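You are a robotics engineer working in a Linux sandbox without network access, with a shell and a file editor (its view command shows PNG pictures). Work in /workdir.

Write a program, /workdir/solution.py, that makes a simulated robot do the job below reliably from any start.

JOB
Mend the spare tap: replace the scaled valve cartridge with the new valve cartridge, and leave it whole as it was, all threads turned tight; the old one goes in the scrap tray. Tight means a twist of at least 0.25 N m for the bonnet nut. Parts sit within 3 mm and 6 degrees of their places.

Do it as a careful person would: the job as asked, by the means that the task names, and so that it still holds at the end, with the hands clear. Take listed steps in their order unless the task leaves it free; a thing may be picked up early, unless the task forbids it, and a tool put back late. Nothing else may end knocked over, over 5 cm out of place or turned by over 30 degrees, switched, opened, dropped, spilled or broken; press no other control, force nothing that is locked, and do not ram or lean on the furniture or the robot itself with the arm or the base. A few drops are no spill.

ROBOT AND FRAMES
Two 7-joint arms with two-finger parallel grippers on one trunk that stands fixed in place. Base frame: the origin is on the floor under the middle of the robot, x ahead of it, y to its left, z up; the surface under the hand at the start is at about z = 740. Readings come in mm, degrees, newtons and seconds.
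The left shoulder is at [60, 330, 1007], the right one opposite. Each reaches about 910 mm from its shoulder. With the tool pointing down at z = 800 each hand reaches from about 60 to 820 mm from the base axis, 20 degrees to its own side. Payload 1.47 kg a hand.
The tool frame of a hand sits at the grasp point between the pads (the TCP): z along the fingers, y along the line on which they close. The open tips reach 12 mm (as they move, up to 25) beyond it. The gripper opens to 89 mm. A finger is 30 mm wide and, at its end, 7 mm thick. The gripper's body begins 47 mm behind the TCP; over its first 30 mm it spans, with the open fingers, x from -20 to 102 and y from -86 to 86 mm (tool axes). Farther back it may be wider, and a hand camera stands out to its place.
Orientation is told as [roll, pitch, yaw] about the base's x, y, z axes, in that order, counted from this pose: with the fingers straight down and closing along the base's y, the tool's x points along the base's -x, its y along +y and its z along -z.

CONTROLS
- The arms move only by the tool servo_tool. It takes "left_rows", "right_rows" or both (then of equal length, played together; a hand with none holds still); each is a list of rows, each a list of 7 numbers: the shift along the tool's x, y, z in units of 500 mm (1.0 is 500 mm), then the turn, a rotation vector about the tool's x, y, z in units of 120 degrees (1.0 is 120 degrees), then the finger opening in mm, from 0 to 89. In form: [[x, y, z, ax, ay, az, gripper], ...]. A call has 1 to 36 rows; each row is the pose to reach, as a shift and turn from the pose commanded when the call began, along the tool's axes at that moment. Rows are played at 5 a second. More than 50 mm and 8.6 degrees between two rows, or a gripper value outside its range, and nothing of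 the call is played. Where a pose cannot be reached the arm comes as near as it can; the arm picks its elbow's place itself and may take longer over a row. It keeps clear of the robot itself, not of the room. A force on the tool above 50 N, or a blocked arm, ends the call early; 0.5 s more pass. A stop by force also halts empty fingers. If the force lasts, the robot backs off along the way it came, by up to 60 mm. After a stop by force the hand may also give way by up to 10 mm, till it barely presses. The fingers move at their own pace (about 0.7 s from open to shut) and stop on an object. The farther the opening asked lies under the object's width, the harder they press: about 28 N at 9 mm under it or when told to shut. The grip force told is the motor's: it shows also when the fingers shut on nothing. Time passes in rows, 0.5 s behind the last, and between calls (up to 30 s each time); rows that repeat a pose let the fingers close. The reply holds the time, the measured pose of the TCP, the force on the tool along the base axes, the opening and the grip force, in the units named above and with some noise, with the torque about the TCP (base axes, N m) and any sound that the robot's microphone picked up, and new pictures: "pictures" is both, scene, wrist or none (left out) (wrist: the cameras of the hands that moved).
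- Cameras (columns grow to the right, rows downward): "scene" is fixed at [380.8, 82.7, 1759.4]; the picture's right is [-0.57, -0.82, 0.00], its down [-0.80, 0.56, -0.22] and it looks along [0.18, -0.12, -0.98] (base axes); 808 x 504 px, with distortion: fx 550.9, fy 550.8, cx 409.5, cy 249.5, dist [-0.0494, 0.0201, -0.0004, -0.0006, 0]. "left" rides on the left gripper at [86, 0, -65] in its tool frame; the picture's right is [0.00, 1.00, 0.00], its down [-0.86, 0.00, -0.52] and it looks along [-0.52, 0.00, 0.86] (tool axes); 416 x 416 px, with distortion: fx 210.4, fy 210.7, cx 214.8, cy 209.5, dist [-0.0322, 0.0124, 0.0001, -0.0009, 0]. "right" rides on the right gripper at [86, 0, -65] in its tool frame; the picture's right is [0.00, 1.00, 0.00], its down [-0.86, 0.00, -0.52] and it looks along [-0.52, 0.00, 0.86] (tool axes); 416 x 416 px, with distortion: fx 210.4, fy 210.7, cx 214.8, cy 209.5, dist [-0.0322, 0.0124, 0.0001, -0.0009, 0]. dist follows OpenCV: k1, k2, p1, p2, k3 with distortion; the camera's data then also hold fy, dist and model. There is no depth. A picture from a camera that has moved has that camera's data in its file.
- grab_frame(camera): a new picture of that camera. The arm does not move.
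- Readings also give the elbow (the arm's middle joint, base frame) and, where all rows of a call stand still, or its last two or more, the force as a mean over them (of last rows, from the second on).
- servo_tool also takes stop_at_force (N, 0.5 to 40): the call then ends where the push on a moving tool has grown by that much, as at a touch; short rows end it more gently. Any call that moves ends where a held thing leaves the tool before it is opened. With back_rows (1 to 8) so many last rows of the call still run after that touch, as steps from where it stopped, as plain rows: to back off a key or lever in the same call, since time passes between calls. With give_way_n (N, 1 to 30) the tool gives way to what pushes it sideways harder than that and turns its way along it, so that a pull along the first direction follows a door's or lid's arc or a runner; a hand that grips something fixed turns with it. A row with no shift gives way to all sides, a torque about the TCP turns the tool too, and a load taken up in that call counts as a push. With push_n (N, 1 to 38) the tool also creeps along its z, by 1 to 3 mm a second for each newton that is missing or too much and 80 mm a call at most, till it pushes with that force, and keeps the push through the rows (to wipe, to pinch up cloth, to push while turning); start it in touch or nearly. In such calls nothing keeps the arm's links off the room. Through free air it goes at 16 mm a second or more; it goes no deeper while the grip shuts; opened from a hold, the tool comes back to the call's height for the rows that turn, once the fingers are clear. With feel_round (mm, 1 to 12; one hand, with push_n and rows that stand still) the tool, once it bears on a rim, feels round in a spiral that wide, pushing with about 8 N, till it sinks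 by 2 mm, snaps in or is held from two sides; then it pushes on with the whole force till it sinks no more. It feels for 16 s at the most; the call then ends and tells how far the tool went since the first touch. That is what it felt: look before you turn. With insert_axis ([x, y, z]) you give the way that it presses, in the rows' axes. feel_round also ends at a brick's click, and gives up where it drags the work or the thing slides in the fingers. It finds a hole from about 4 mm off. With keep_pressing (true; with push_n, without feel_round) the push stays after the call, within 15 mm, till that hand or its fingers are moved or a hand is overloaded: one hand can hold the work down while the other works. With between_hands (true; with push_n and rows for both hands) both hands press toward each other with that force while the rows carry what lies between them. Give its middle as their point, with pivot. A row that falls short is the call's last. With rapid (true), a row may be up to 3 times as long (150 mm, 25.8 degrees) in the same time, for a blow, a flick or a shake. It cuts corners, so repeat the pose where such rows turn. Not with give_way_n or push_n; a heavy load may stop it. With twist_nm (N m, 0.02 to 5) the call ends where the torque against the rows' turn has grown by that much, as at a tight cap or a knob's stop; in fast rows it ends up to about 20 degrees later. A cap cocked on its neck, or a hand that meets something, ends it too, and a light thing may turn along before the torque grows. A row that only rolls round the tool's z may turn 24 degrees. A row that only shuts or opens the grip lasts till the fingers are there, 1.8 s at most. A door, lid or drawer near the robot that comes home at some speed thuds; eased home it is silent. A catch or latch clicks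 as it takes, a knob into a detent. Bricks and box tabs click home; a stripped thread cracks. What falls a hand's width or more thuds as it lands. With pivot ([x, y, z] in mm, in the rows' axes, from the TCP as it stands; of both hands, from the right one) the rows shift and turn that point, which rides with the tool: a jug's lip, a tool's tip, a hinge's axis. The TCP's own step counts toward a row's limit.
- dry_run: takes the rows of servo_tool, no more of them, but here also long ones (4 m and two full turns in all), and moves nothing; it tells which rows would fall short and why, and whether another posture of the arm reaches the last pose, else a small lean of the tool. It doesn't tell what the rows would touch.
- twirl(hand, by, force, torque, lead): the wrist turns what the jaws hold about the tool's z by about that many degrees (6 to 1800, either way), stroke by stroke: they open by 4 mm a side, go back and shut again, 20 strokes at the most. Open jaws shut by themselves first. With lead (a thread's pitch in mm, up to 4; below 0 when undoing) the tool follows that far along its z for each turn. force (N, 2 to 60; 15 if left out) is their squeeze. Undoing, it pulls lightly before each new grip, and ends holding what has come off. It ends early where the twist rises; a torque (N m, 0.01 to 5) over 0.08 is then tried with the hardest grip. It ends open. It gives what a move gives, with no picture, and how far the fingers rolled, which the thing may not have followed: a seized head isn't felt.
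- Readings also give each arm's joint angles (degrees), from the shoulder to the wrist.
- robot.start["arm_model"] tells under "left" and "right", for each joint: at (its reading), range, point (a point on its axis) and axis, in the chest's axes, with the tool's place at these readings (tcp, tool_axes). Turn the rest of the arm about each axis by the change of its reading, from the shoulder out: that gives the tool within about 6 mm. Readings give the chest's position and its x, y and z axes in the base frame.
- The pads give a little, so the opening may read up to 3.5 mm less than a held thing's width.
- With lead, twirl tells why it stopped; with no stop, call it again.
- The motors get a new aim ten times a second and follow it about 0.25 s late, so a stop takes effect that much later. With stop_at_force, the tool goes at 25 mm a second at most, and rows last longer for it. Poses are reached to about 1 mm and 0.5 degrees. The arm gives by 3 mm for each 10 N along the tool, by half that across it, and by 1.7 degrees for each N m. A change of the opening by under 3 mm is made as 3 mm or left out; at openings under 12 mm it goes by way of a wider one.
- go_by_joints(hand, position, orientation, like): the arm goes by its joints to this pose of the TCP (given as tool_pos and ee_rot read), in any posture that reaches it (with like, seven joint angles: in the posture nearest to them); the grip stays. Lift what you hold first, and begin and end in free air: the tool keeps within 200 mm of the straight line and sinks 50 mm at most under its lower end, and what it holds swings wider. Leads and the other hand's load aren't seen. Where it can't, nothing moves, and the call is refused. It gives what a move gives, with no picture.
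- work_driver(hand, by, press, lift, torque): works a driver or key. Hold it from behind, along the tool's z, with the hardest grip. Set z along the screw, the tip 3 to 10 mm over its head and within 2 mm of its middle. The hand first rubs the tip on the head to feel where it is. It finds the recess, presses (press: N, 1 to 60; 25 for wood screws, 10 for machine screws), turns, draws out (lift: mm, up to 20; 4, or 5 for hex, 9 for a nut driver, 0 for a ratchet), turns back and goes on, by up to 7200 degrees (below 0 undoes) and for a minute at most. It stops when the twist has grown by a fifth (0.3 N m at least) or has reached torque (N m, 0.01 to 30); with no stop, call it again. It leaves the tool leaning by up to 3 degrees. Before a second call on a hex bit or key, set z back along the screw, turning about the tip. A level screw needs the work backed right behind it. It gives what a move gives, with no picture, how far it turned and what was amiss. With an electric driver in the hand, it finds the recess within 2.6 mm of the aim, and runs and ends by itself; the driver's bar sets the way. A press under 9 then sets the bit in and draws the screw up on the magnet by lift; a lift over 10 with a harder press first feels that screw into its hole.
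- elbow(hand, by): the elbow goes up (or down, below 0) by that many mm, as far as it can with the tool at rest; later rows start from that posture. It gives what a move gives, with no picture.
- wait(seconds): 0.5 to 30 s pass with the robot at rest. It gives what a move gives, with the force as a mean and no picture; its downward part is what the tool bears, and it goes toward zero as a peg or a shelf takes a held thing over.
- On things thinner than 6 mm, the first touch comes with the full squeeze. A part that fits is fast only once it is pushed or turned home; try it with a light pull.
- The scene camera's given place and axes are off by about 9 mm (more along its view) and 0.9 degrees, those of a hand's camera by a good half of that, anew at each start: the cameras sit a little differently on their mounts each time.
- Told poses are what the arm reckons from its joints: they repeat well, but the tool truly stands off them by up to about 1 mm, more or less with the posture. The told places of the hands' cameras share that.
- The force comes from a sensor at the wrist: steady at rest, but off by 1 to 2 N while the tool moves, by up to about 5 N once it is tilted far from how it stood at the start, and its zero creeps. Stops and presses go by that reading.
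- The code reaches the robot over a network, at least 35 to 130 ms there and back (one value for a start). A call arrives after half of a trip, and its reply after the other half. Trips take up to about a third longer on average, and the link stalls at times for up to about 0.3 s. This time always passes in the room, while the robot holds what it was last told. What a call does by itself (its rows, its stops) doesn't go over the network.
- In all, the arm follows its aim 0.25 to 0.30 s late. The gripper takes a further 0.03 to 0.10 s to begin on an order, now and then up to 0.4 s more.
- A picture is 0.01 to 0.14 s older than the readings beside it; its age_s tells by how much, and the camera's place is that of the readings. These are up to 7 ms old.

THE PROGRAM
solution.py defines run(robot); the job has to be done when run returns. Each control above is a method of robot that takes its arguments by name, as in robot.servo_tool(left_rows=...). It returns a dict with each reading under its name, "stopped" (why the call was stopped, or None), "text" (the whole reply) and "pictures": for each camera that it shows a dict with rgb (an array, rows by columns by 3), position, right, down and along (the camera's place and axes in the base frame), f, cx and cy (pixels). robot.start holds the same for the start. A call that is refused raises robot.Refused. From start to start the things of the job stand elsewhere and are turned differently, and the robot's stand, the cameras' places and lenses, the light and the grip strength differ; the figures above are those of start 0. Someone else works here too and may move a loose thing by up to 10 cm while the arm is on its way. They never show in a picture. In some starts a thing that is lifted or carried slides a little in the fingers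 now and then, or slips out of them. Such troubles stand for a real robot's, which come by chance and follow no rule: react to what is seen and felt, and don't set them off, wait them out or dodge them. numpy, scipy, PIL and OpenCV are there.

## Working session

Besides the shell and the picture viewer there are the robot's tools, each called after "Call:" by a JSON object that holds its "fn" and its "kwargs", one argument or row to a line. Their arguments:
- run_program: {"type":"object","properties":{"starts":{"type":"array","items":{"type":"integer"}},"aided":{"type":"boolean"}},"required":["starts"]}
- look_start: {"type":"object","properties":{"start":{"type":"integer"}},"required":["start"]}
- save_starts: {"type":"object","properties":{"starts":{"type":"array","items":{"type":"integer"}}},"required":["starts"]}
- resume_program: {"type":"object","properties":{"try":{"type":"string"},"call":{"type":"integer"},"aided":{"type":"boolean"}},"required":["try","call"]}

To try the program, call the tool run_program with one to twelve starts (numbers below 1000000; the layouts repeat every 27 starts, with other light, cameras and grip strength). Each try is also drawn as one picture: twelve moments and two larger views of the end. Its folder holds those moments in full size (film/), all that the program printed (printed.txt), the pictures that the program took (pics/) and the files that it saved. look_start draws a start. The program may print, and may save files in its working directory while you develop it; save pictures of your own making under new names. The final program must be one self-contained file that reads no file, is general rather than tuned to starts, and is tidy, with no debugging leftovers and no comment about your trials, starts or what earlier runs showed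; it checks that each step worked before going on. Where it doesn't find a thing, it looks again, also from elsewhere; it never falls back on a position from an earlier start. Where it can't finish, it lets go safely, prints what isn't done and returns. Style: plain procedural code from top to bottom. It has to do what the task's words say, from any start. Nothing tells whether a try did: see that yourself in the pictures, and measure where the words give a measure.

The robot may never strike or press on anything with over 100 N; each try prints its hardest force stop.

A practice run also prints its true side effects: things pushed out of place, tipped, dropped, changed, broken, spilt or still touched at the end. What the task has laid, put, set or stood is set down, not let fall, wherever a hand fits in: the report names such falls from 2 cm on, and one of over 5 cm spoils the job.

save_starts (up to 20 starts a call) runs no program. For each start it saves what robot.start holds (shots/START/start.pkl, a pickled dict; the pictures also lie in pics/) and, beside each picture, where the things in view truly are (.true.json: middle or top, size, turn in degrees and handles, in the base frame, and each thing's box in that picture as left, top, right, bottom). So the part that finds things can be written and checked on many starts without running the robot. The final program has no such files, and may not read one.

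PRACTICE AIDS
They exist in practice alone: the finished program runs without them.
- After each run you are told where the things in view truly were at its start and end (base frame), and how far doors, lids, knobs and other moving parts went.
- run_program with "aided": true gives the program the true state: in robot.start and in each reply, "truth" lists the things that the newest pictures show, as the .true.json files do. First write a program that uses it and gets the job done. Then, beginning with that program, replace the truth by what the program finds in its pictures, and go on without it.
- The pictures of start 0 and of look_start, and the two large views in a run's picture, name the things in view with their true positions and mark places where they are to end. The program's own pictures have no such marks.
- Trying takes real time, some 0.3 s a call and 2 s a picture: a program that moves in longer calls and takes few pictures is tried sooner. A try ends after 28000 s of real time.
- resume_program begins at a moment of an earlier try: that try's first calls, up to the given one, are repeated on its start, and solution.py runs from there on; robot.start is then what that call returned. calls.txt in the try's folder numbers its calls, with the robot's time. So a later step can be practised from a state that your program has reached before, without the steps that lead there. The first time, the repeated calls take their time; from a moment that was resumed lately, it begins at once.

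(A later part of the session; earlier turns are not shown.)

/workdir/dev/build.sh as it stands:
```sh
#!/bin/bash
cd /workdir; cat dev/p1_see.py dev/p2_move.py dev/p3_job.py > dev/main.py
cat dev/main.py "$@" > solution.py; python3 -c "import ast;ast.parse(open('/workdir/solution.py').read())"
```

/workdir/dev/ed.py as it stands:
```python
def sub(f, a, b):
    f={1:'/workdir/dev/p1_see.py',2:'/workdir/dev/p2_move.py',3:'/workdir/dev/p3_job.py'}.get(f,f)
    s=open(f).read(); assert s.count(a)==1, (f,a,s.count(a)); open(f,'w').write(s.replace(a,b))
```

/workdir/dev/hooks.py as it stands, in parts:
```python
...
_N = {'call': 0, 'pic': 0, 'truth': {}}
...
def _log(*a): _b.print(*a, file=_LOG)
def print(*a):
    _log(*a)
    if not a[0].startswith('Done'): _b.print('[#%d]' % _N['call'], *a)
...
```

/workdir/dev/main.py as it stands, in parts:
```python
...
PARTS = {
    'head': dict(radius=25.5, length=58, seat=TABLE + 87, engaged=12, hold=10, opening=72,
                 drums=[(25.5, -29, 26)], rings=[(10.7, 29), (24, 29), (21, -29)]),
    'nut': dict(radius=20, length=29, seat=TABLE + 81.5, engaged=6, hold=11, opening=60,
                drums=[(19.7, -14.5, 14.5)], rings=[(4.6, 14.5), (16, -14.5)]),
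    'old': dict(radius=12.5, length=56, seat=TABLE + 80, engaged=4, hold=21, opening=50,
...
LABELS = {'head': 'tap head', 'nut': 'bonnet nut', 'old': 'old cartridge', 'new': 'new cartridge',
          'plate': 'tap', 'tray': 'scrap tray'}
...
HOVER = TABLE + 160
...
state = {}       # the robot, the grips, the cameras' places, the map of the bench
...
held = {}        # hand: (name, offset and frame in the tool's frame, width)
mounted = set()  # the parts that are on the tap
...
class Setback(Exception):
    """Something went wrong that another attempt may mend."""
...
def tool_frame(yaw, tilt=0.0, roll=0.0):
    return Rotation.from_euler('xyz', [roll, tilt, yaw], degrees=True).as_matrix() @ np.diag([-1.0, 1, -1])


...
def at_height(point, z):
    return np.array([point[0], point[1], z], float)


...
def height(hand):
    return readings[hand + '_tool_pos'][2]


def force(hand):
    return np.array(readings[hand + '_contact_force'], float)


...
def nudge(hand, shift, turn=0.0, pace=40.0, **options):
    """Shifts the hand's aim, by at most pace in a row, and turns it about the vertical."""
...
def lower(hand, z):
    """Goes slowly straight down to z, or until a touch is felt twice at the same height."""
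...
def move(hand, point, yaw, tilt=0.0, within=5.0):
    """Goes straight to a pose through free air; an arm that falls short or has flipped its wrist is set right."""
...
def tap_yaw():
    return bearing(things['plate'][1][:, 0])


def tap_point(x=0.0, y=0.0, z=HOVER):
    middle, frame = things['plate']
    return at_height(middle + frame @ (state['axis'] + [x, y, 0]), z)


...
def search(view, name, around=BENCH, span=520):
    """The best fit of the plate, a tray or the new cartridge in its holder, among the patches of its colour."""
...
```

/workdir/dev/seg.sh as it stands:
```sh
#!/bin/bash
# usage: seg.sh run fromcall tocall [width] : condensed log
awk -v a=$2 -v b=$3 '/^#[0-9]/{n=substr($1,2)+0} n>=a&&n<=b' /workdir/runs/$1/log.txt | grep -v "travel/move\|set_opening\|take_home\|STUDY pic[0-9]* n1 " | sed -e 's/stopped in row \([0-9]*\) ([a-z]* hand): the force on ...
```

```bash
cd /workdir; grep -n "feel\|felt\|spiral" runs/043_start304/log.txt | cut -c1-420; dev/seg.sh 043_start304 164 200 210; echo; grep -h "lower_onto_tap/nudge" runs/0[23]*/log.txt runs/04*/log.txt | wc -l
```

```text
#165 t285 r fetch/pick/move 634.6 -423.7 862.4 | 0.2 0.1 -90.6 |F 0.0 0.6 -0.6 |w 39.6 0.1  
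#166 t292 r pick/lower/nudge 634.4 -423.6 793.2 | 0.2 0.1 -90.6 |F 0.0 0.6 -0.6 |w 39.6 0.1  
   FIT pic21 fetch/pick/recheck new 1.59 [ 634.5 -424.8  772. ] up 1.0 head 0 err [-0.5 -1.8  0. ] tt 0 yaw 95.0
#169 t294 r fetch/pick/nudge 634.7 -424.1 863.6 | 0.2 0.1 -90.7 |F 0.1 0.6 -0.7 |w 24.8 27.9  
   FIT pic22 visit_tap/see_tap/check_hold new 1.49 [439.9 -93.9 909.5] up 1.0 head -1 err [-0.1 -1.9 -2.5] tt 0 yaw 95.0
   FIT pic22 put_on/visit_tap/see_tap plate 1.67 [ 560.2 -164.8  752. ] up 1.0 head -90 axis err [2.4 1.4] yaw err 0.8
#173 t300 r put_on/visit_tap/move 556.1 -133.9 929.2 | 0.1 -0.1 -90.2 |F 0.1 0.6 -0.7 |w 24.8 27.7  
   FIT pic23 visit_tap/see_tap/check_hold new 1.48 [ 556.1 -135.2  905.4] up 1.0 head 63 err [ 0.1 -1.2 -2.6] tt 0 yaw 95.0
   FIT pic23 put_on/visit_tap/see_tap plate 1.69 [ 558.3 -165.8  752. ] up 1.0 head -90 axis err [0.8 0.4] yaw err 0.5
#175 t301 r put_on/lower_onto_tap/move 553.6 -132.1 900.5 | 0.1 0.0 -90.2 |F 0.1 0.5 -0.3 |w 24.8 28.2  
#176 t302 r put_on/lower_onto_tap/move 554.1 -133.4 900.1 | -0.2 0.4 -90.8 |F 0.3 0.4 -0.7 |w 24.8 27.7  
#177 t303 r put_on/lower_onto_tap/move 554.1 -133.1 900.1 | 0.1 0.0 -90.2 |F 0.2 0.4 -0.8 |w 24.8 27.4  
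#178 t307 r lower_onto_tap/lower/nudge 554.0 -132.6 864.2 | 0.1 0.0 -90.2 |F 0.0 0.5 0.3 |w 24.8 28.4  STOP
#179 t308 r lower_onto_tap/lower/nudge 554.2 -132.5 864.2 | 0.1 0.0 -90.2 |F 0.4 0.4 -0.3 |w 24.8 28.0  STOP
#180 t313 r put_on/lower_onto_tap/nudge 553.4 -135.3 841.1 | 0.3 -0.4 -90.3 |F 0.0 0.3 0.5 |w 24.8 28.3  the right tool went since the first touch: [-0.8, -3.2, -23.0] | stopped in row 2 (right hand): it sank a
#181 t314 r lower_onto_tap/lower/nudge 553.6 -135.3 841.1 | 0.3 -0.4 -90.3 |F 0.4 0.4 -0.3 |w 24.8 27.9  
#183 t317 r put_on/press_home/move 553.4 -134.3 884.3 | 0.3 0.1 -90.2 |F 0.5 0.5 -0.5 |w 49.7 0.1  
#185 t320 r press_home/lower/nudge 554.0 -134.1 872.5 | 0.2 0.1 -90.2 |F 0.1 0.3 -0.1 |w 0.0 22.4  STOP
#186 t321 r press_home/lower/nudge 554.4 -133.8 872.6 | 0.2 0.1 -90.2 |F 0.6 0.5 0.0 |w 0.0 22.2  STOP
#187 t322 r press_home/yield_sideways/nudge 554.8 -133.5 872.4 | 0.3 0.1 -90.2 |F -0.2 -0.2 3.3 |w 0.0 22.5  
#188 t323 r press_home/yield_sideways/nudge 555.1 -133.3 872.4 | 0.5 0.1 -90.2 |F -1.2 -0.3 7.9 |w 0.0 23.0  
#189 t324 r press_home/yield_sideways/nudge 554.9 -133.3 872.4 | 0.6 0.1 -90.2 |F -1.2 -0.4 11.3 |w 0.0 23.0  
#190 t325 r press_home/yield_sideways/nudge 555.2 -133.2 872.4 | 0.7 0.0 -90.2 |F -3.1 -1.3 16.5 |w 0.0 22.2  
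#191 t326 r put_on/press_home/nudge 554.2 -133.6 872.4 | 0.4 0.1 -90.2 |F 0.8 0.9 3.5 |w 0.0 22.0  
#192 t328 r put_on/leave_tap/nudge 553.8 -134.4 928.4 | 0.3 0.1 -90.2 |F 0.1 0.3 -0.3 |w 0.0 23.1  
#193 t329 r put_on/leave_tap/move 439.4 -93.8 930.2 | 0.2 -0.3 -90.5 |F 0.7 0.4 -0.3 |w 0.0 22.8  
Done: put the new cartridge in.
   FIT pic24 fetch/pick/recheck nut 1.53 [521.8  -2.3 754.6] up 1.0 head -64 err [ 0.8 -1.3  0.6] tt 0 yaw -77.0
   FIT pic24 fetch/pick/recheck nut 1.35 [521.8  -2.7 754.6] up -1.0 head 116 err [ 0.8 -1.7  0.6] tt 0 yaw -77.0
#197 t334 r fetch/pick/move 520.6 -1.5 834.7 | 0.0 0.0 -90.5 |F 0.3 0.4 -0.3 |w 54.7 0.1  
#198 t335 r fetch/pick/move 522.8 -3.2 836.8 | 0.0 0.0 -90.5 |F 0.3 0.3 -0.5 |w 54.7 0.1  
#199 t336 r fetch/pick/move 522.2 -2.1 835.6 | 0.0 0.0 -90.5 |F 0.4 0.3 -0.5 |w 54.7 0.0  
#200 t342 r pick/lower/nudge 521.5 -2.2 766.3 | 0.0 0.0 -90.5 |F 0.2 0.2 -0.4 |w 54.7 0.2  
   FIT pic25 fetch/pick/recheck nut 1.55 [521.3  -2.4 754.6] up 1.0 head -64 err [ 0.3 -1.4  0.6] tt 0 yaw -77.0

54
```

```bash
cd /workdir; grep -H "lower_onto_tap/nudge" runs/0[23]*/log.txt runs/04*/log.txt | sed -e 's/runs\///; s/\/log.txt//' -e 's/put_on\/lower_onto_tap\/nudge//' -e 's/|F.*|w/|w/' -e 's/the right tool went since the first touch//; s/stopped in row [0-9]* ([a-z]* hand)//' | cut -c1-200; echo; grep -h "put_on/lower_onto_tap/move" runs/0[23]*/log.txt runs/04*/log.txt | wc -l; ls runs/0[23]*/log.txt runs/04*/log.txt | wc -l
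```

```text
020_start15:#709 t1305 r  581.7 -6.6 838.3 | -0.4 -0.2 -89.8 |w 38.8 28.0  : [0.0, 0.8, -3.5] | : it sank and bears again, or is held from two sides; the commanded pose is now the measured one
020_start16:#771 t1446 r  636.7 38.9 837.7 | 0.2 -0.2 -92.4 |w 38.8 27.9  : [-1.1, -0.8, -3.6] | : it sank and bears again, or is held from two sides; the commanded pose is now the measured one
021_start11:#228 t394 l  682.4 60.5 837.1 | 0.7 -0.3 -108.3 |w 40.0 27.6  the left tool went since the first touch: [-0.7, 1.4, -3.5] | : it sank and bears again, or is held from two sides; the comman
021_start19:#210 t344 r  585.6 27.6 836.3 | -0.1 0.1 -103.0 |w 38.9 28.0  : [-0.4, -1.8, -3.8] | : it sank and bears again, or is held from two sides; the commanded pose is now the measured one
021_start19:#276 t471 r  585.7 28.6 838.7 | -0.1 0.7 -103.4 |w 50.8 27.6  : [-0.4, -2.4, -36.9] | : it sank and bears again, or is held from two sides; the commanded pose is now the measured one
021_start22:#209 t359 r  610.1 21.3 836.7 | -0.4 -0.6 -67.3 |w 40.0 27.4  : [-1.4, 0.8, -4.3] | : it sank and bears again, or is held from two sides; the commanded pose is now the measured one
021_start23:#162 t261 r  588.8 -165.6 841.4 | 0.1 -0.2 -40.8 |w 24.8 27.4  : [-0.9, 0.2, -21.8] | : it sank and bears again, or is held from two sides; the commanded pose is now the measured one
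021_start23:#192 t309 r  589.7 -165.8 838.2 | -0.2 -0.2 -41.4 |w 39.2 28.1  : [-2.9, 0.1, -3.6] | : it sank and bears again, or is held from two sides; the commanded pose is now the measured one
021_start25:#172 t291 r  509.0 3.8 840.8 | 0.3 -0.2 -83.5 |w 24.5 28.3  : [-0.7, 0.0, -21.7] | : it sank and bears again, or is held from two sides; the commanded pose is now the measured one
021_start25:#269 t454 r  508.8 3.9 838.5 | 0.0 0.1 -83.9 |w 50.8 27.6  : [-0.9, -2.2, -37.2] | : it sank and bears again, or is held from two sides; the commanded pose is now the measured one
021_start26:#175 t303 r  527.8 16.6 840.7 | 0.0 0.1 -56.9 |w 24.4 27.7  : [-0.6, 0.1, -22.2] | : it sank and bears again, or is held from two sides; the commanded pose is now the measured one
021_start26:#204 t356 r  526.9 17.1 837.0 | -0.3 -0.5 -58.0 |w 38.8 27.8  : [-1.7, 1.0, -3.8] | : it sank and bears again, or is held from two sides; the commanded pose is now the measured one
025_start23:#198 t314 r  589.3 -165.3 837.1 | -0.3 0.2 -41.4 |w 40.0 27.9  : [0.7, -1.1, -3.8] | : it sank and bears again, or is held from two sides; the commanded pose is now the measured one
025_start5:#176 t289 r  550.4 -80.0 840.8 | 0.1 0.1 -48.3 |w 24.7 27.4  : [-0.2, -0.3, -21.8] | : it sank and bears again, or is held from two sides; the commanded pose is now the measured one
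025_start5:#209 t340 r  549.6 -79.2 837.1 | -0.2 -0.2 -48.8 |w 40.0 28.0  : [-1.8, 1.3, -3.6] | : it sank and bears again, or is held from two sides; the commanded pose is now the measured one
030_start17:#236 t381 r  681.2 -15.1 837.2 | 0.0 0.1 -104.4 |w 38.7 28.1  : [-2.7, -1.1, -3.7] | : it sank and bears again, or is held from two sides; the commanded pose is now the measured one
030_start17:#323 t529 r  681.8 -14.7 838.4 | -0.1 0.1 -103.9 |w 50.8 27.8  : [-1.0, -1.7, -36.9] | : it sank and bears again, or is held from two sides; the commanded pose is now the measured one
030_start22:#185 t315 r  609.4 21.6 847.4 | 0.3 0.0 -67.0 |w 24.9 27.6  : [-0.6, -0.3, -22.2] | : it sank and bears again, or is held from two sides; the commanded pose is now the measured one
030_start22:#236 t400 r  609.6 21.2 836.5 | 0.4 -0.7 -68.2 |w 38.5 27.5  : [-1.7, -0.4, -3.9] | : it sank and bears again, or is held from two sides; the commanded pose is now the measured one
030_start22:#326 t558 r  609.6 21.7 837.9 | 0.0 0.0 -66.5 |w 50.8 28.1  : [-2.2, -1.5, -37.0] | : it sank and bears again, or is held from two sides; the commanded pose is now the measured one
031_start101:#199 t362 r  595.4 102.4 841.5 | 0.1 0.1 -91.5 |w 24.3 27.8  : [-0.6, -2.7, -22.9] | : it sank and bears again, or is held from two sides; the commanded pose is now the measured one
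031_start101:#236 t416 r  594.9 102.5 837.7 | 0.3 1.0 -92.2 |w 38.8 27.6  : [-0.5, -1.6, -3.7] | : it sank and bears again, or is held from two sides; the commanded pose is now the measured one
031_start102:#179 t307 r  625.6 -91.2 841.2 | 0.0 0.7 -103.7 |w 25.0 28.3  : [-1.8, -2.4, -23.0] | : it sank and bears again, or is held from two sides; the commanded pose is now the measured one
031_start102:#209 t360 r  626.1 -90.4 837.1 | -0.2 -1.0 -104.3 |w 38.2 27.7  : [-1.2, 0.3, -4.5] | : it sank and bears again, or is held from two sides; the commanded pose is now the measured one
031_start103:#230 t381 r  609.3 23.7 836.7 | -0.4 -0.8 -66.3 |w 38.3 27.7  : [-0.9, 0.2, -4.2] | : it sank and bears again, or is held from two sides; the commanded pose is now the measured one
031_start103:#320 t550 r  609.7 21.8 838.3 | 0.1 -0.1 -66.4 |w 50.8 27.5  : [-1.7, 0.9, -37.0] | : it sank and bears again, or is held from two sides; the commanded pose is now the measured one
031_start105:#213 t350 r  698.8 -108.3 836.7 | 0.3 -0.4 -101.7 |w 38.7 27.7  : [-1.4, -0.9, -3.6] | : it sank and bears again, or is held from two sides; the commanded pose is now the measured one
031_start106:#191 t327 r  509.7 4.1 843.4 | -0.1 0.0 -83.9 |w 24.5 27.6  : [-1.3, -0.9, -22.6] | : it sank and bears again, or is held from two sides; the commanded pose is now the measured one
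031_start106:#221 t378 r  509.5 3.5 837.6 | -0.1 1.2 -84.2 |w 40.0 27.6  : [-0.6, -2.4, -3.9] | : it sank and bears again, or is held from two sides; the commanded pose is now the measured one
031_start107:#172 t319 r  526.9 17.6 841.5 | 0.2 -0.3 -57.1 |w 24.4 27.7  : [-0.1, -2.6, -22.9] | : it sank and bears again, or is held from two sides; the commanded pose is now the measured one
031_start107:#205 t370 r  526.7 16.2 840.9 | 0.6 0.2 -56.7 |w 38.9 27.8  : [-0.1, -4.0, -8.3] | : it sank and bears again, or is held from two sides; the commanded pose is now the measured one
031_start107:#275 t504 r  525.3 18.4 856.4 | 0.7 -0.6 -56.7 |w 50.8 27.6  : [-1.9, -1.6, -19.2] | : it sank and bears again, or is held from two sides; the commanded pose is now the measured one
031_start107:#277 t514 r  526.5 16.6 847.5 | 0.6 0.9 -58.3 |w 50.8 27.7  : [1.2, -1.7, -8.6] | : it sank and bears again, or is held from two sides; the commanded pose is now the measured one
031_start108:#225 t400 r  483.1 12.5 837.7 | 0.1 -0.3 -127.9 |w 39.7 28.2  : [-1.1, -1.8, -3.3] | : it sank and bears again, or is held from two sides; the commanded pose is now the measured one
031_start109:#183 t327 r  662.1 -112.6 840.9 | 0.9 -0.4 -109.4 |w 24.8 28.3  : [-2.0, -2.8, -22.9] | : it sank and bears again, or is held from two sides; the commanded pose is now the measured one
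031_start109:#217 t378 r  662.9 -112.8 836.6 | -0.4 0.0 -109.7 |w 40.0 28.2  : [0.0, -0.1, -2.8] | : it sank and bears again, or is held from two sides; the commanded pose is now the measured one
031_start109:#295 t525 r  662.6 -114.1 838.3 | 0.1 0.1 -109.6 |w 50.4 27.0  : [-1.1, -1.7, -37.1] | : it sank and bears again, or is held from two sides; the commanded pose is now the measured one
031_start110:#216 t372 r  718.2 -255.1 837.8 | -0.2 -0.4 -133.5 |w 38.5 27.7  : [-0.1, -0.1, -4.0] | : it sank and bears again, or is held from two sides; the commanded pose is now the measured one
031_start111:#175 t304 r  601.2 -53.9 841.7 | -0.1 0.0 -82.6 |w 24.9 28.6  : [-0.4, -0.9, -22.4] | : it sank and bears again, or is held from two sides; the commanded pose is now the measured one
031_start111:#226 t392 r  600.9 -52.6 834.9 | 0.1 -0.1 -82.9 |w 39.2 27.9  : [-1.6, 1.2, -5.8] | : it sank and bears again, or is held from two sides; the commanded pose is now the measured one
032_start0:#350 t642 r  486.7 15.1 841.7 | -0.5 -0.1 -128.3 |w 24.8 28.1  : [-0.4, -0.3, -22.0] | : it sank and bears again, or is held from two sides; the commanded pose is now the measured one
032_start0:#641 t1216 r  485.2 13.4 837.5 | -0.2 1.1 -128.0 |w 39.6 27.6  : [-0.7, -1.8, -3.6] | : it sank and bears again, or is held from two sides; the commanded pose is now the measured one
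032_start4:#627 t1214 r  600.0 -1.2 837.8 | 0.0 -0.6 -75.1 |w 39.6 28.1  : [-1.8, 0.3, -4.1] | : it sank and bears again, or is held from two sides; the commanded pose is now the measured one
039_start20:#563 t1106 r  595.4 101.1 837.4 | 0.3 1.0 -92.1 |w 38.7 26.8  : [-0.4, -1.5, -3.5] | : it sank and bears again, or is held from two sides; the commanded pose is now the measured one
040_start2:#342 t630 r  718.5 -253.6 841.8 | 0.3 0.1 -132.8 |w 24.8 28.1  : [-0.9, -0.3, -22.1] | : it sank and bears again, or is held from two sides; the commanded pose is now the measured one
040_start2:#529 t1004 r  719.3 -253.4 838.0 | 0.3 0.3 -133.6 |w 39.7 27.7  : [-1.2, -1.0, -3.6] | : it sank and bears again, or is held from two sides; the commanded pose is now the measured one
040_start2:#651 t1244 r  719.6 -252.3 838.6 | 0.8 0.6 -133.4 |w 50.8 28.0  : [-2.4, -2.4, -36.5] | : it sank and bears again, or is held from two sides; the commanded pose is now the measured one
040_start4:#632 t1255 r  600.1 -2.1 837.6 | -0.1 -1.0 -75.3 |w 38.7 28.2  : [-0.7, -0.2, -4.0] | : it sank and bears again, or is held from two sides; the commanded pose is now the measured one
040_start4:#800 t1585 r  600.0 -2.2 838.5 | 0.7 1.0 -75.8 |w 50.8 27.9  : [0.6, -2.4, -36.5] | : it sank and bears again, or is held from two sides; the commanded pose is now the measured one
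041_start13:#430 t816 r  597.2 -44.4 841.7 | 0.2 0.4 -94.9 |w 24.8 27.9  : [-1.2, -0.2, -21.9] | : it sank and bears again, or is held from two sides; the commanded pose is now the measured one
043_start304:#180 t313 r  553.4 -135.3 841.1 | 0.3 -0.4 -90.3 |w 24.8 28.3  : [-0.8, -3.2, -23.0] | : it sank and bears again, or is held from two sides; the commanded pose is now the measured one
043_start304:#213 t364 r  554.3 -137.7 841.1 | -0.3 0.5 -90.7 |w 38.9 27.9  : [-0.3, -4.8, -8.3] | : it sank and bears again, or is held from two sides; the commanded pose is now the measured one
043_start304:#215 t374 r  553.5 -136.1 837.8 | -0.1 0.3 -90.8 |w 38.9 28.0  : [-1.2, 1.4, -3.3] | : it sank and bears again, or is held from two sides; the commanded pose is now the measured one
043_start304:#286 t508 r  552.9 -136.0 836.5 | 0.3 0.1 -90.4 |w 50.8 28.3  : [-1.2, -1.9, -38.1] | heard: snap | : it sank and bears again, or is held from two sides; the commanded pose is now the mea

422
58
```

```bash
cd /workdir; cat > dev/b1.py <<'EOF'
import re,glob,numpy as np
np.set_printoptions(suppress=True,precision=2,linewidth=160)
num=r'-?\d+\.?\d*'
rows=[]
for f in sorted(glob.glob('runs/0[234]*/log.txt')):
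    L=open(f).read().split('\n')
    pe=ae=None;name=None
    i=0
    while i<len(L):
        l=L[i]
        m=re.search(r'check_hold (\w+) .* err \[([^\]]*)\]',l)
        if m: name=m.group(1); pe=np.array(m.group(2).split(),float)[:2]
        m=re.search(r'see_tap plate .*axis err \[([^\]]*)\]',l)
        if m: ae=np.array(m.group(1).split(),float)
        if 'lower_onto_tap/lower/nudge' in l and pe is not None and ae is not None:
            p=re.search(r' ([rl]) \S+ (%s) (%s) (%s) \| (%s) (%s) (%s)'%((num,)*6),l)
            hand=p.group(1); P=np.array(p.groups()[1:4],float); yaw=float(p.group(7))
            felt=False;j=i;Q=P
            while 'lower_onto_tap' in L[j]:
                if 'lower_onto_tap/nudge' in L[j]: felt=True
                q=re.search(r' ([rl]) \S+ (%s) (%s) (%s) \|'%((num,)*3),L[j]); Q=np.array(q.groups()[1:4],float)
                j+=1
            c,s=np.cos(np.radians(yaw)),np.sin(np.radians(yaw)); R=np.array([[c,s],[-s,c]])
            rows.append((f,name,hand,felt,R@pe,R@ae,R@(Q-P)[:2],ae-pe))
            pe=ae=None;i=j
        i+=1
print(len(rows))
for name in ('new','nut','head'):
    r=[x for x in rows if x[1]==name]
    if not r: continue
    pe=np.array([x[4] for x in r]);ae=np.array([x[5] for x in r]);felt=np.array([x[3] for x in r]);mv=np.array([x[6] for x in r])
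    print(name,len(r),'felt',felt.sum(),'part err',pe.mean(0),pe.std(0),'axis err',ae.mean(0),ae.std(0),'aim err',(ae-pe).mean(0),(ae-pe).std(0), 'base',np.mean([x[7] for x in r],0))
    print('    aim err felt',(ae-pe)[felt].mean(0),'not',(ae-pe)[~felt].mean(0),'moved',mv[felt].mean(0),mv[felt].std(0))
EOF
python3 dev/b1.py
```

```text
117
new 47 felt 15 part err [ 0.31 -0.01] [1.22 0.44] axis err [0.47 0.06] [1.09 0.67] aim err [0.16 0.08] [1.27 0.62] base [ 0.14 -0.07]
    aim err felt [-0.83  0.19] not [0.63 0.02] moved [ 0.91 -0.5 ] [1.3  0.37]
nut 38 felt 27 part err [ 0.39 -0.07] [0.94 0.54] axis err [0.49 0.12] [1.1  0.66] aim err [0.11 0.19] [0.98 0.59] base [ 0.29 -0.05]
    aim err felt [-0.11  0.34] not [ 0.65 -0.19] moved [ 0.34 -0.71] [1.53 0.73]
head 32 felt 10 part err [0.67 0.04] [1.06 0.61] axis err [0.3  0.28] [1.28 0.79] aim err [-0.37  0.24] [1.24 0.79] base [0.36 0.41]
    aim err felt [-1.52  0.53] not [0.15 0.1 ] moved [ 1.6  -0.84] [1.31 0.78]
```

```bash
cd /workdir; cat > solution.py <<'EOF'
import cv2
def run(robot):
    print(robot.start['text'])
    for cam in ('right', 'scene'):
        robot.grab_frame(camera=cam)
    for k in range(2):
        r = robot.servo_tool(right_rows=[[0,0,0,0,0,0,0]]*2, push_n=9, feel_round=7)
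        print(r['text'])
    robot.grab_frame(camera='right')
EOF
```

```text
(no output)
```

Call:
{"fn": "resume_program", "kwargs": {
  "try": "042_start304",
  "call": 184
}}

```text
start 304: the program ran to its end; ended at 340 s after 5 calls; force stops 0; side effects: st valve is still touched; picture: runs/044_start304/film.png
truly, at the start (base frame, mm): spare tap middle [560.0, -165.0, 845.0], turned -91.0 degrees; new valve cartridge middle [635.0, -423.0, 772.0], turned 95.0 degrees; tap head middle [554.0, -135.0, 827.0], turned -91.0 degrees; scrap top [770.0, 69.0, 744.0], turned -83.0 degrees; spares tray middle [667.0, -451.0, 746.0], turned -85.0 degrees
truly, at the end (base frame, mm): spare tap middle [560.0, -165.0, 845.0], turned -91.0 degrees; new valve cartridge middle [553.0, -134.0, 821.0], turned 97.0 degrees; bonnet nut middle [521.0, 0.0, 754.0], turned -79.0 degrees; tap head middle [400.0, -61.0, 769.0], turned -91.0 degrees; scaled valve cartridge middle [767.0, 72.0, 772.0], turned -24.0 degrees; scrap top [770.0, 69.0, 744.0], turned -83.0 degrees; scrap tray middle [770.0, 69.0, 755.0], turned -83.0 degrees; spares tray middle [667.0, -451.0, 746.0], turned -85.0 degrees; red tea towel middle [686.0, 275.0, 762.0], its own corners [[727.0, 257.0, 741.0], [781.0, 188.0, 784.0], [626.0, 251.0, 741.0], [687.0, 392.0, 741.0]], 21% lying open; tap leaflet middle [937.0, -277.0, 873.0], turned -91.0 degrees
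]
left_elbow: [139.0, 347.0, 1293.9]
right_tool_pos: [556.8, -126.6, 864.4]
right_ee_rot: [0.2, 0.6, -90.2]
right_contact_force: [-1.1, 3.4, 5.9]
right_mean force: [-0.37, -0.79, 7.07]
right_moment: [0.06, 0.1, -0.01]
right_width: 24.8
right_grasp_force: 28.0
right_joint angles: [-12.1, 23.4, 37.8, 109.7, -17.3, 52.3, -55.8]
right_elbow: [218.0, -331.0, 1259.2]
right joints allow a turn about the tool's z of: [240.0, -140.0]
the right tool went since the first touch: [1.8, 6.7, 0.4]
chest position: [-0.4, -0.0, 1007.2]
chest axes: [[1.0, 0.0, 0.0001], [0.0, 1.0, -0.0001], [-0.0001, 0.0001, 1.0]]
clock: 334.9
left_tool_pos: [550.3, 449.8, 1090.9]
left_ee_rot: [-0.1, -0.1, -59.9]
left_contact_force: [-0.2, 0.2, 0.3]
left_mean force: [-0.26, 0.04, 0.28]
left_moment: [-0.04, -0.04, -0.01]
left_width: 39.6
left_grasp_force: 0.1
left_joint angles: [-8.1, 5.5, -6.1, 90.0, 0.7, 84.5, 105.9]
left_elbow: [139.0, 347.0, 1293.9]
right_tool_pos: [552.6, -130.7, 864.8]
right_ee_rot: [0.7, 0.3, -90.5]
right_contact_force: [2.3, -1.4, 8.4]
right_mean force: [0.24, 1.16, 7.37]
right_moment: [0.04, -0.02, -0.04]
right_width: 24.8
right_grasp_force: 28.1
right_joint angles: [-12.1, 21.9, 37.2, 111.5, -16.8, 51.2, -55.8]
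right_elbow: [210.9, -330.0, 1263.0]
right joints allow a turn about the tool's z of: [240.0, -140.0]
the right tool went since the first touch: [-4.3, -4.1, 0.2]
chest position: [-0.4, -0.1, 1007.2]
chest axes: [[1.0, 0.0, 0.0001], [0.0, 1.0, 0.0], [-0.0001, 0.0, 1.0]]
clock: 340.3
left_tool_pos: [550.4, 449.8, 1090.8]
left_ee_rot: [-0.1, -0.1, -59.8]
left_contact_force: [-0.2, 0.1, 0.3]
left_mean force: [-0.26, 0.1, 0.34]
left_moment: [-0.02, -0.04, -0.01]
left_width: 39.6
left_grasp_force: 0.1
left_joint angles: [-8.1, 5.5, -6.1, 90.0, 0.7, 84.5, 105.9]
left_elbow: [139.0, 347.0, 1293.9]
right_tool_pos: [554.1, -136.5, 841.2]
right_ee_rot: [-0.6, 0.5, -90.1]
right_contact_force: [0.6, 0.1, 1.1]
right_mean force: [0.9, -0.47, 5.44]
right_moment: [-0.07, 0.11, -0.01]
right_width: 24.8
right_grasp_force: 28.1
right_joint angles: [-11.8, 24.8, 36.0, 111.7, -18.0, 49.7, -56.4]
right_elbow: [224.0, -333.3, 1255.0]
right joints allow a turn about the tool's z of: [250.0, -140.0]
the right tool went since the first touch: [1.3, -5.7, -23.5]
chest position: [-0.3, -0.1, 1007.2]
chest axes: [[1.0, 0.0, 0.0], [0.0, 1.0, 0.0], [0.0, 0.0, 1.0]]
stopped in row 2 (right hand): it sank and bears again, or is held from two sides; the commanded pose is now the measured one
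```

```bash
cd /workdir; grep -v "^left\|^chest" runs/044_start304/printed.txt | head -20; cp dev/final_v1.py solution.py
```

```text
clock: 317.9
right_tool_pos: [556.8, -126.6, 864.4]
right_ee_rot: [0.2, 0.6, -90.2]
right_contact_force: [-1.1, 3.4, 5.9]
right_mean force: [-0.37, -0.79, 7.07]
right_moment: [0.06, 0.1, -0.01]
right_width: 24.8
right_grasp_force: 28.0
right_joint angles: [-12.1, 23.4, 37.8, 109.7, -17.3, 52.3, -55.8]
right_elbow: [218.0, -331.0, 1259.2]
right joints allow a turn about the tool's z of: [240.0, -140.0]
the right tool went since the first touch: [1.8, 6.7, 0.4]
clock: 334.9
right_tool_pos: [552.6, -130.7, 864.8]
right_ee_rot: [0.7, 0.3, -90.5]
right_contact_force: [2.3, -1.4, 8.4]
right_mean force: [0.24, 1.16, 7.37]
right_moment: [0.04, -0.02, -0.04]
right_width: 24.8
right_grasp_force: 28.1
```

```bash
cd /workdir/dev; python3 - <<'EOF'
from ed import sub
sub(3, '''def lower_onto_tap(hand):
    """Lowers the held part into its place, feeling for the way where it meets a rim."""
    name, offset = held[hand][:2]
    part = PARTS[name]
    seated = tap_point(z=part['seat']) - tool_frame(tap_yaw()) @ offset
    move(hand, at_height(seated, HOVER), tap_yaw(), within=0.6)
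    state['tare'] = force(hand)
    for _ in range(3):
        lower(hand, seated[2] - 3)
        if height(hand) < seated[2] + part['engaged']:
            break
        nudge(hand, np.zeros(3), push_n=9, feel_round=4)
    if height(hand) > seated[2] + part['engaged'] + 3:
        raise Setback(f'the {LABELS[name]} does not go into its place')
    del held[hand]
    mounted.add(name)
''', '''def feel_down(hand, z, near):
    """Lowers the held part toward z, feeling for the way where it meets a rim; tells whether it got near."""
    for _ in range(3):
        lower(hand, z - 3)
        before = height(hand)
        if before < z + near:
            break
        nudge(hand, np.zeros(3), push_n=9, feel_round=4)
        if height(hand) > before - 1:
            break
    return height(hand) < z + near + 3


def lower_onto_tap(hand):
    """Lowers the held part into its place; if it sticks, the aim is shifted along the camera's line of sight."""
    name, offset = held[hand][:2]
    part = PARTS[name]
    for shift in (0, 3, -3):
        seated = tap_point(shift, 0, part['seat']) - tool_frame(tap_yaw()) @ offset
        move(hand, at_height(seated, HOVER), tap_yaw(), within=0.6)
        state['tare'] = force(hand)
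        if feel_down(hand, seated[2], part['engaged']):
            del held[hand]
            mounted.add(name)
            return
    raise Setback(f'the {LABELS[name]} does not go into its place')
''')
EOF
cat > hooks_aim.py <<'EOF'

_lot0 = lower_onto_tap
def _lot(hand):
    keep = state['axis']
    sign = 1 if int(abs(state['places']['plate'][0])) // 20 % 2 else -1
    if not _N.get('aimed' + held[hand][0]):
        _N['aimed' + held[hand][0]] = 1
        state['axis'] = keep + [6.0 * sign, 0, 0]
        _log('AIM off by', 6 * sign)
    try:
        _lot0(hand)
    finally:
        state['axis'] = keep
lower_onto_tap = _lot
EOF
cd ..; dev/build.sh dev/hooks.py dev/hooks_aim.py; awk 'length>120' dev/main.py
```

```text
(no output)
```

Call:
{"fn": "run_program", "kwargs": {
  "starts": [304,301,302,307,308,311],
  "aided": true
}}

```text
start 304: the program ran to its end; ended at 534 s after 308 calls; force stops 0; side effects: none; picture: runs/045_start304/film.png
truly, at the start (base frame, mm): spare tap middle [560.0, -165.0, 845.0], turned -91.0 degrees; new valve cartridge middle [635.0, -423.0, 772.0], turned 95.0 degrees; tap head middle [554.0, -135.0, 827.0], turned -91.0 degrees; scrap top [770.0, 69.0, 744.0], turned -83.0 degrees; spares tray middle [667.0, -451.0, 746.0], turned -85.0 degrees
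truly, at the end (base frame, mm): spare tap middle [560.0, -165.0, 845.0], turned -91.0 degrees; tap head middle [554.0, -135.0, 827.0], turned -92.0 degrees; scaled valve cartridge middle [767.0, 69.0, 772.0], turned -26.0 degrees; scrap top [770.0, 69.0, 744.0], turned -83.0 degrees; spares tray middle [667.0, -451.0, 746.0], turned -85.0 degrees; red tea towel middle [686.0, 275.0, 762.0], its own corners [[727.0, 257.0, 741.0], [781.0, 188.0, 784.0], [626.0, 251.0, 741.0], [687.0, 392.0, 741.0]], 21% lying open

start 301: the program ran to its end; ended at 589 s after 317 calls; force stops 0; side effects: none; picture: runs/045_start301/film.png
truly, at the start (base frame, mm): spare tap middle [615.0, -29.0, 845.0], turned -75.0 degrees; new valve cartridge middle [594.0, -271.0, 772.0], turned 77.0 degrees; tap head middle [601.0, -2.0, 827.0], turned -75.0 degrees; scrap top [689.0, 193.0, 744.0], turned -114.0 degrees; spares tray middle [616.0, -307.0, 746.0], turned -103.0 degrees
truly, at the end (base frame, mm): spare tap middle [615.0, -29.0, 845.0], turned -75.0 degrees; bonnet nut middle [601.0, -2.0, 822.0], turned -72.0 degrees; tap head middle [601.0, -2.0, 827.0], turned -74.0 degrees; scaled valve cartridge middle [684.0, 190.0, 772.0], turned -148.0 degrees; scrap top [689.0, 193.0, 744.0], turned -114.0 degrees; red tea towel middle [636.0, 426.0, 762.0], its own corners [[676.0, 408.0, 741.0], [731.0, 338.0, 784.0], [576.0, 401.0, 741.0], [636.0, 543.0, 741.0]], 21% lying open; spares tray middle [615.0, -307.0, 746.0], turned -103.0 degrees

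start 302: the program ran to its end; ended at 579 s after 303 calls; force stops 0; side effects: none; picture: runs/045_start302/film.png
truly, at the start (base frame, mm): spare tap middle [575.0, -98.0, 845.0], turned -48.0 degrees; new valve cartridge middle [700.0, -325.0, 772.0], turned 90.0 degrees; tap head middle [550.0, -80.0, 827.0], turned -48.0 degrees; scrap top [765.0, 140.0, 744.0], turned -76.0 degrees
truly, at the end (base frame, mm): spare tap middle [575.0, -97.0, 845.0], turned -48.0 degrees; tap head middle [550.0, -79.0, 827.0], turned -53.0 degrees; scaled valve cartridge middle [764.0, 134.0, 772.0], turned -11.0 degrees; scrap top [765.0, 140.0, 744.0], turned -76.0 degrees; red tea towel middle [736.0, 376.0, 762.0], its own corners [[776.0, 358.0, 741.0], [831.0, 289.0, 784.0], [676.0, 351.0, 741.0], [736.0, 493.0, 741.0]], 21% lying open; spares tray middle [730.0, -355.0, 746.0], turned -90.0 degrees

start 307: the program ran to its end; ended at 583 s after 324 calls; force stops 0; side effects: none; picture: runs/045_start307/film.png
truly, at the start (base frame, mm): spare tap middle [685.0, -178.0, 845.0], turned -114.0 degrees; new valve cartridge middle [643.0, -401.0, 772.0], turned 84.0 degrees; tap head middle [691.0, -148.0, 827.0], turned -114.0 degrees; scrap top [614.0, 85.0, 744.0], turned -111.0 degrees; spares tray middle [669.0, -434.0, 746.0], turned -96.0 degrees; scrap tray middle [614.0, 85.0, 755.0], turned -111.0 degrees
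truly, at the end (base frame, mm): spare tap middle [681.0, -177.0, 845.0], turned -112.0 degrees; new valve cartridge middle [686.0, -147.0, 820.0], turned 82.0 degrees; tap head middle [686.0, -147.0, 827.0], turned -114.0 degrees; scaled valve cartridge middle [607.0, 83.0, 772.0], turned -142.0 degrees; scrap top [614.0, 85.0, 744.0], turned -111.0 degrees; spares tray middle [669.0, -434.0, 746.0], turned -96.0 degrees; red tea towel middle [686.0, 276.0, 762.0], its own corners [[726.0, 258.0, 741.0], [781.0, 189.0, 784.0], [626.0, 251.0, 741.0], [687.0, 393.0, 741.0]], 21% lying open
[#100] Setback: the bonnet nut slipped out of the fingers.

start 308: the program ran to its end; ended at 824 s after 426 calls; force stops 0; side effects: none; picture: runs/045_start308/film.png
truly, at the start (base frame, mm): spare tap middle [679.0, 31.0, 845.0], turned -109.0 degrees; new valve cartridge middle [727.0, -220.0, 772.0], turned 105.0 degrees; tap head middle [683.0, 61.0, 827.0], turned -109.0 degrees; scrap top [819.0, 284.0, 744.0], turned -88.0 degrees
truly, at the end (base frame, mm): spare tap middle [679.0, 31.0, 845.0], turned -109.0 degrees; new valve cartridge middle [683.0, 62.0, 820.0], turned 136.0 degrees; bonnet nut middle [682.0, 62.0, 822.0], turned -29.0 degrees; tap head middle [682.0, 62.0, 827.0], turned -109.0 degrees; scaled valve cartridge middle [812.0, 278.0, 772.0], turned -54.0 degrees; scrap top [819.0, 284.0, 744.0], turned -88.0 degrees; red tea towel middle [786.0, 476.0, 762.0], its own corners [[826.0, 458.0, 741.0], [881.0, 389.0, 784.0], [726.0, 451.0, 741.0], [786.0, 593.0, 741.0]], 21% lying open
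[#241] Setback: the bonnet nut does not go into its place.
[#288] Setback: the bonnet nut does not run down its thread and get tight.

start 311: the program ran to its end; ended at 590 s after 315 calls; force stops 0; side effects: none; picture: runs/045_start311/film.png
truly, at the start (base frame, mm): spare tap middle [672.0, -69.0, 845.0], turned -62.0 degrees; new valve cartridge middle [748.0, -316.0, 772.0], turned 83.0 degrees; tap head middle [653.0, -45.0, 827.0], turned -62.0 degrees; scrap top [773.0, 142.0, 744.0], turned -67.0 degrees; scrap tray middle [773.0, 142.0, 755.0], turned -67.0 degrees
truly, at the end (base frame, mm): spare tap middle [672.0, -69.0, 845.0], turned -62.0 degrees; tap head middle [653.0, -45.0, 827.0], turned -62.0 degrees; scaled valve cartridge middle [769.0, 141.0, 772.0], turned -27.0 degrees; scrap top [773.0, 142.0, 744.0], turned -67.0 degrees; red tea towel middle [786.0, 376.0, 762.0], its own corners [[826.0, 358.0, 741.0], [881.0, 289.0, 784.0], [726.0, 351.0, 741.0], [786.0, 493.0, 741.0]], 21% lying open; spares tray middle [774.0, -349.0, 746.0], turned -97.0 degrees
```

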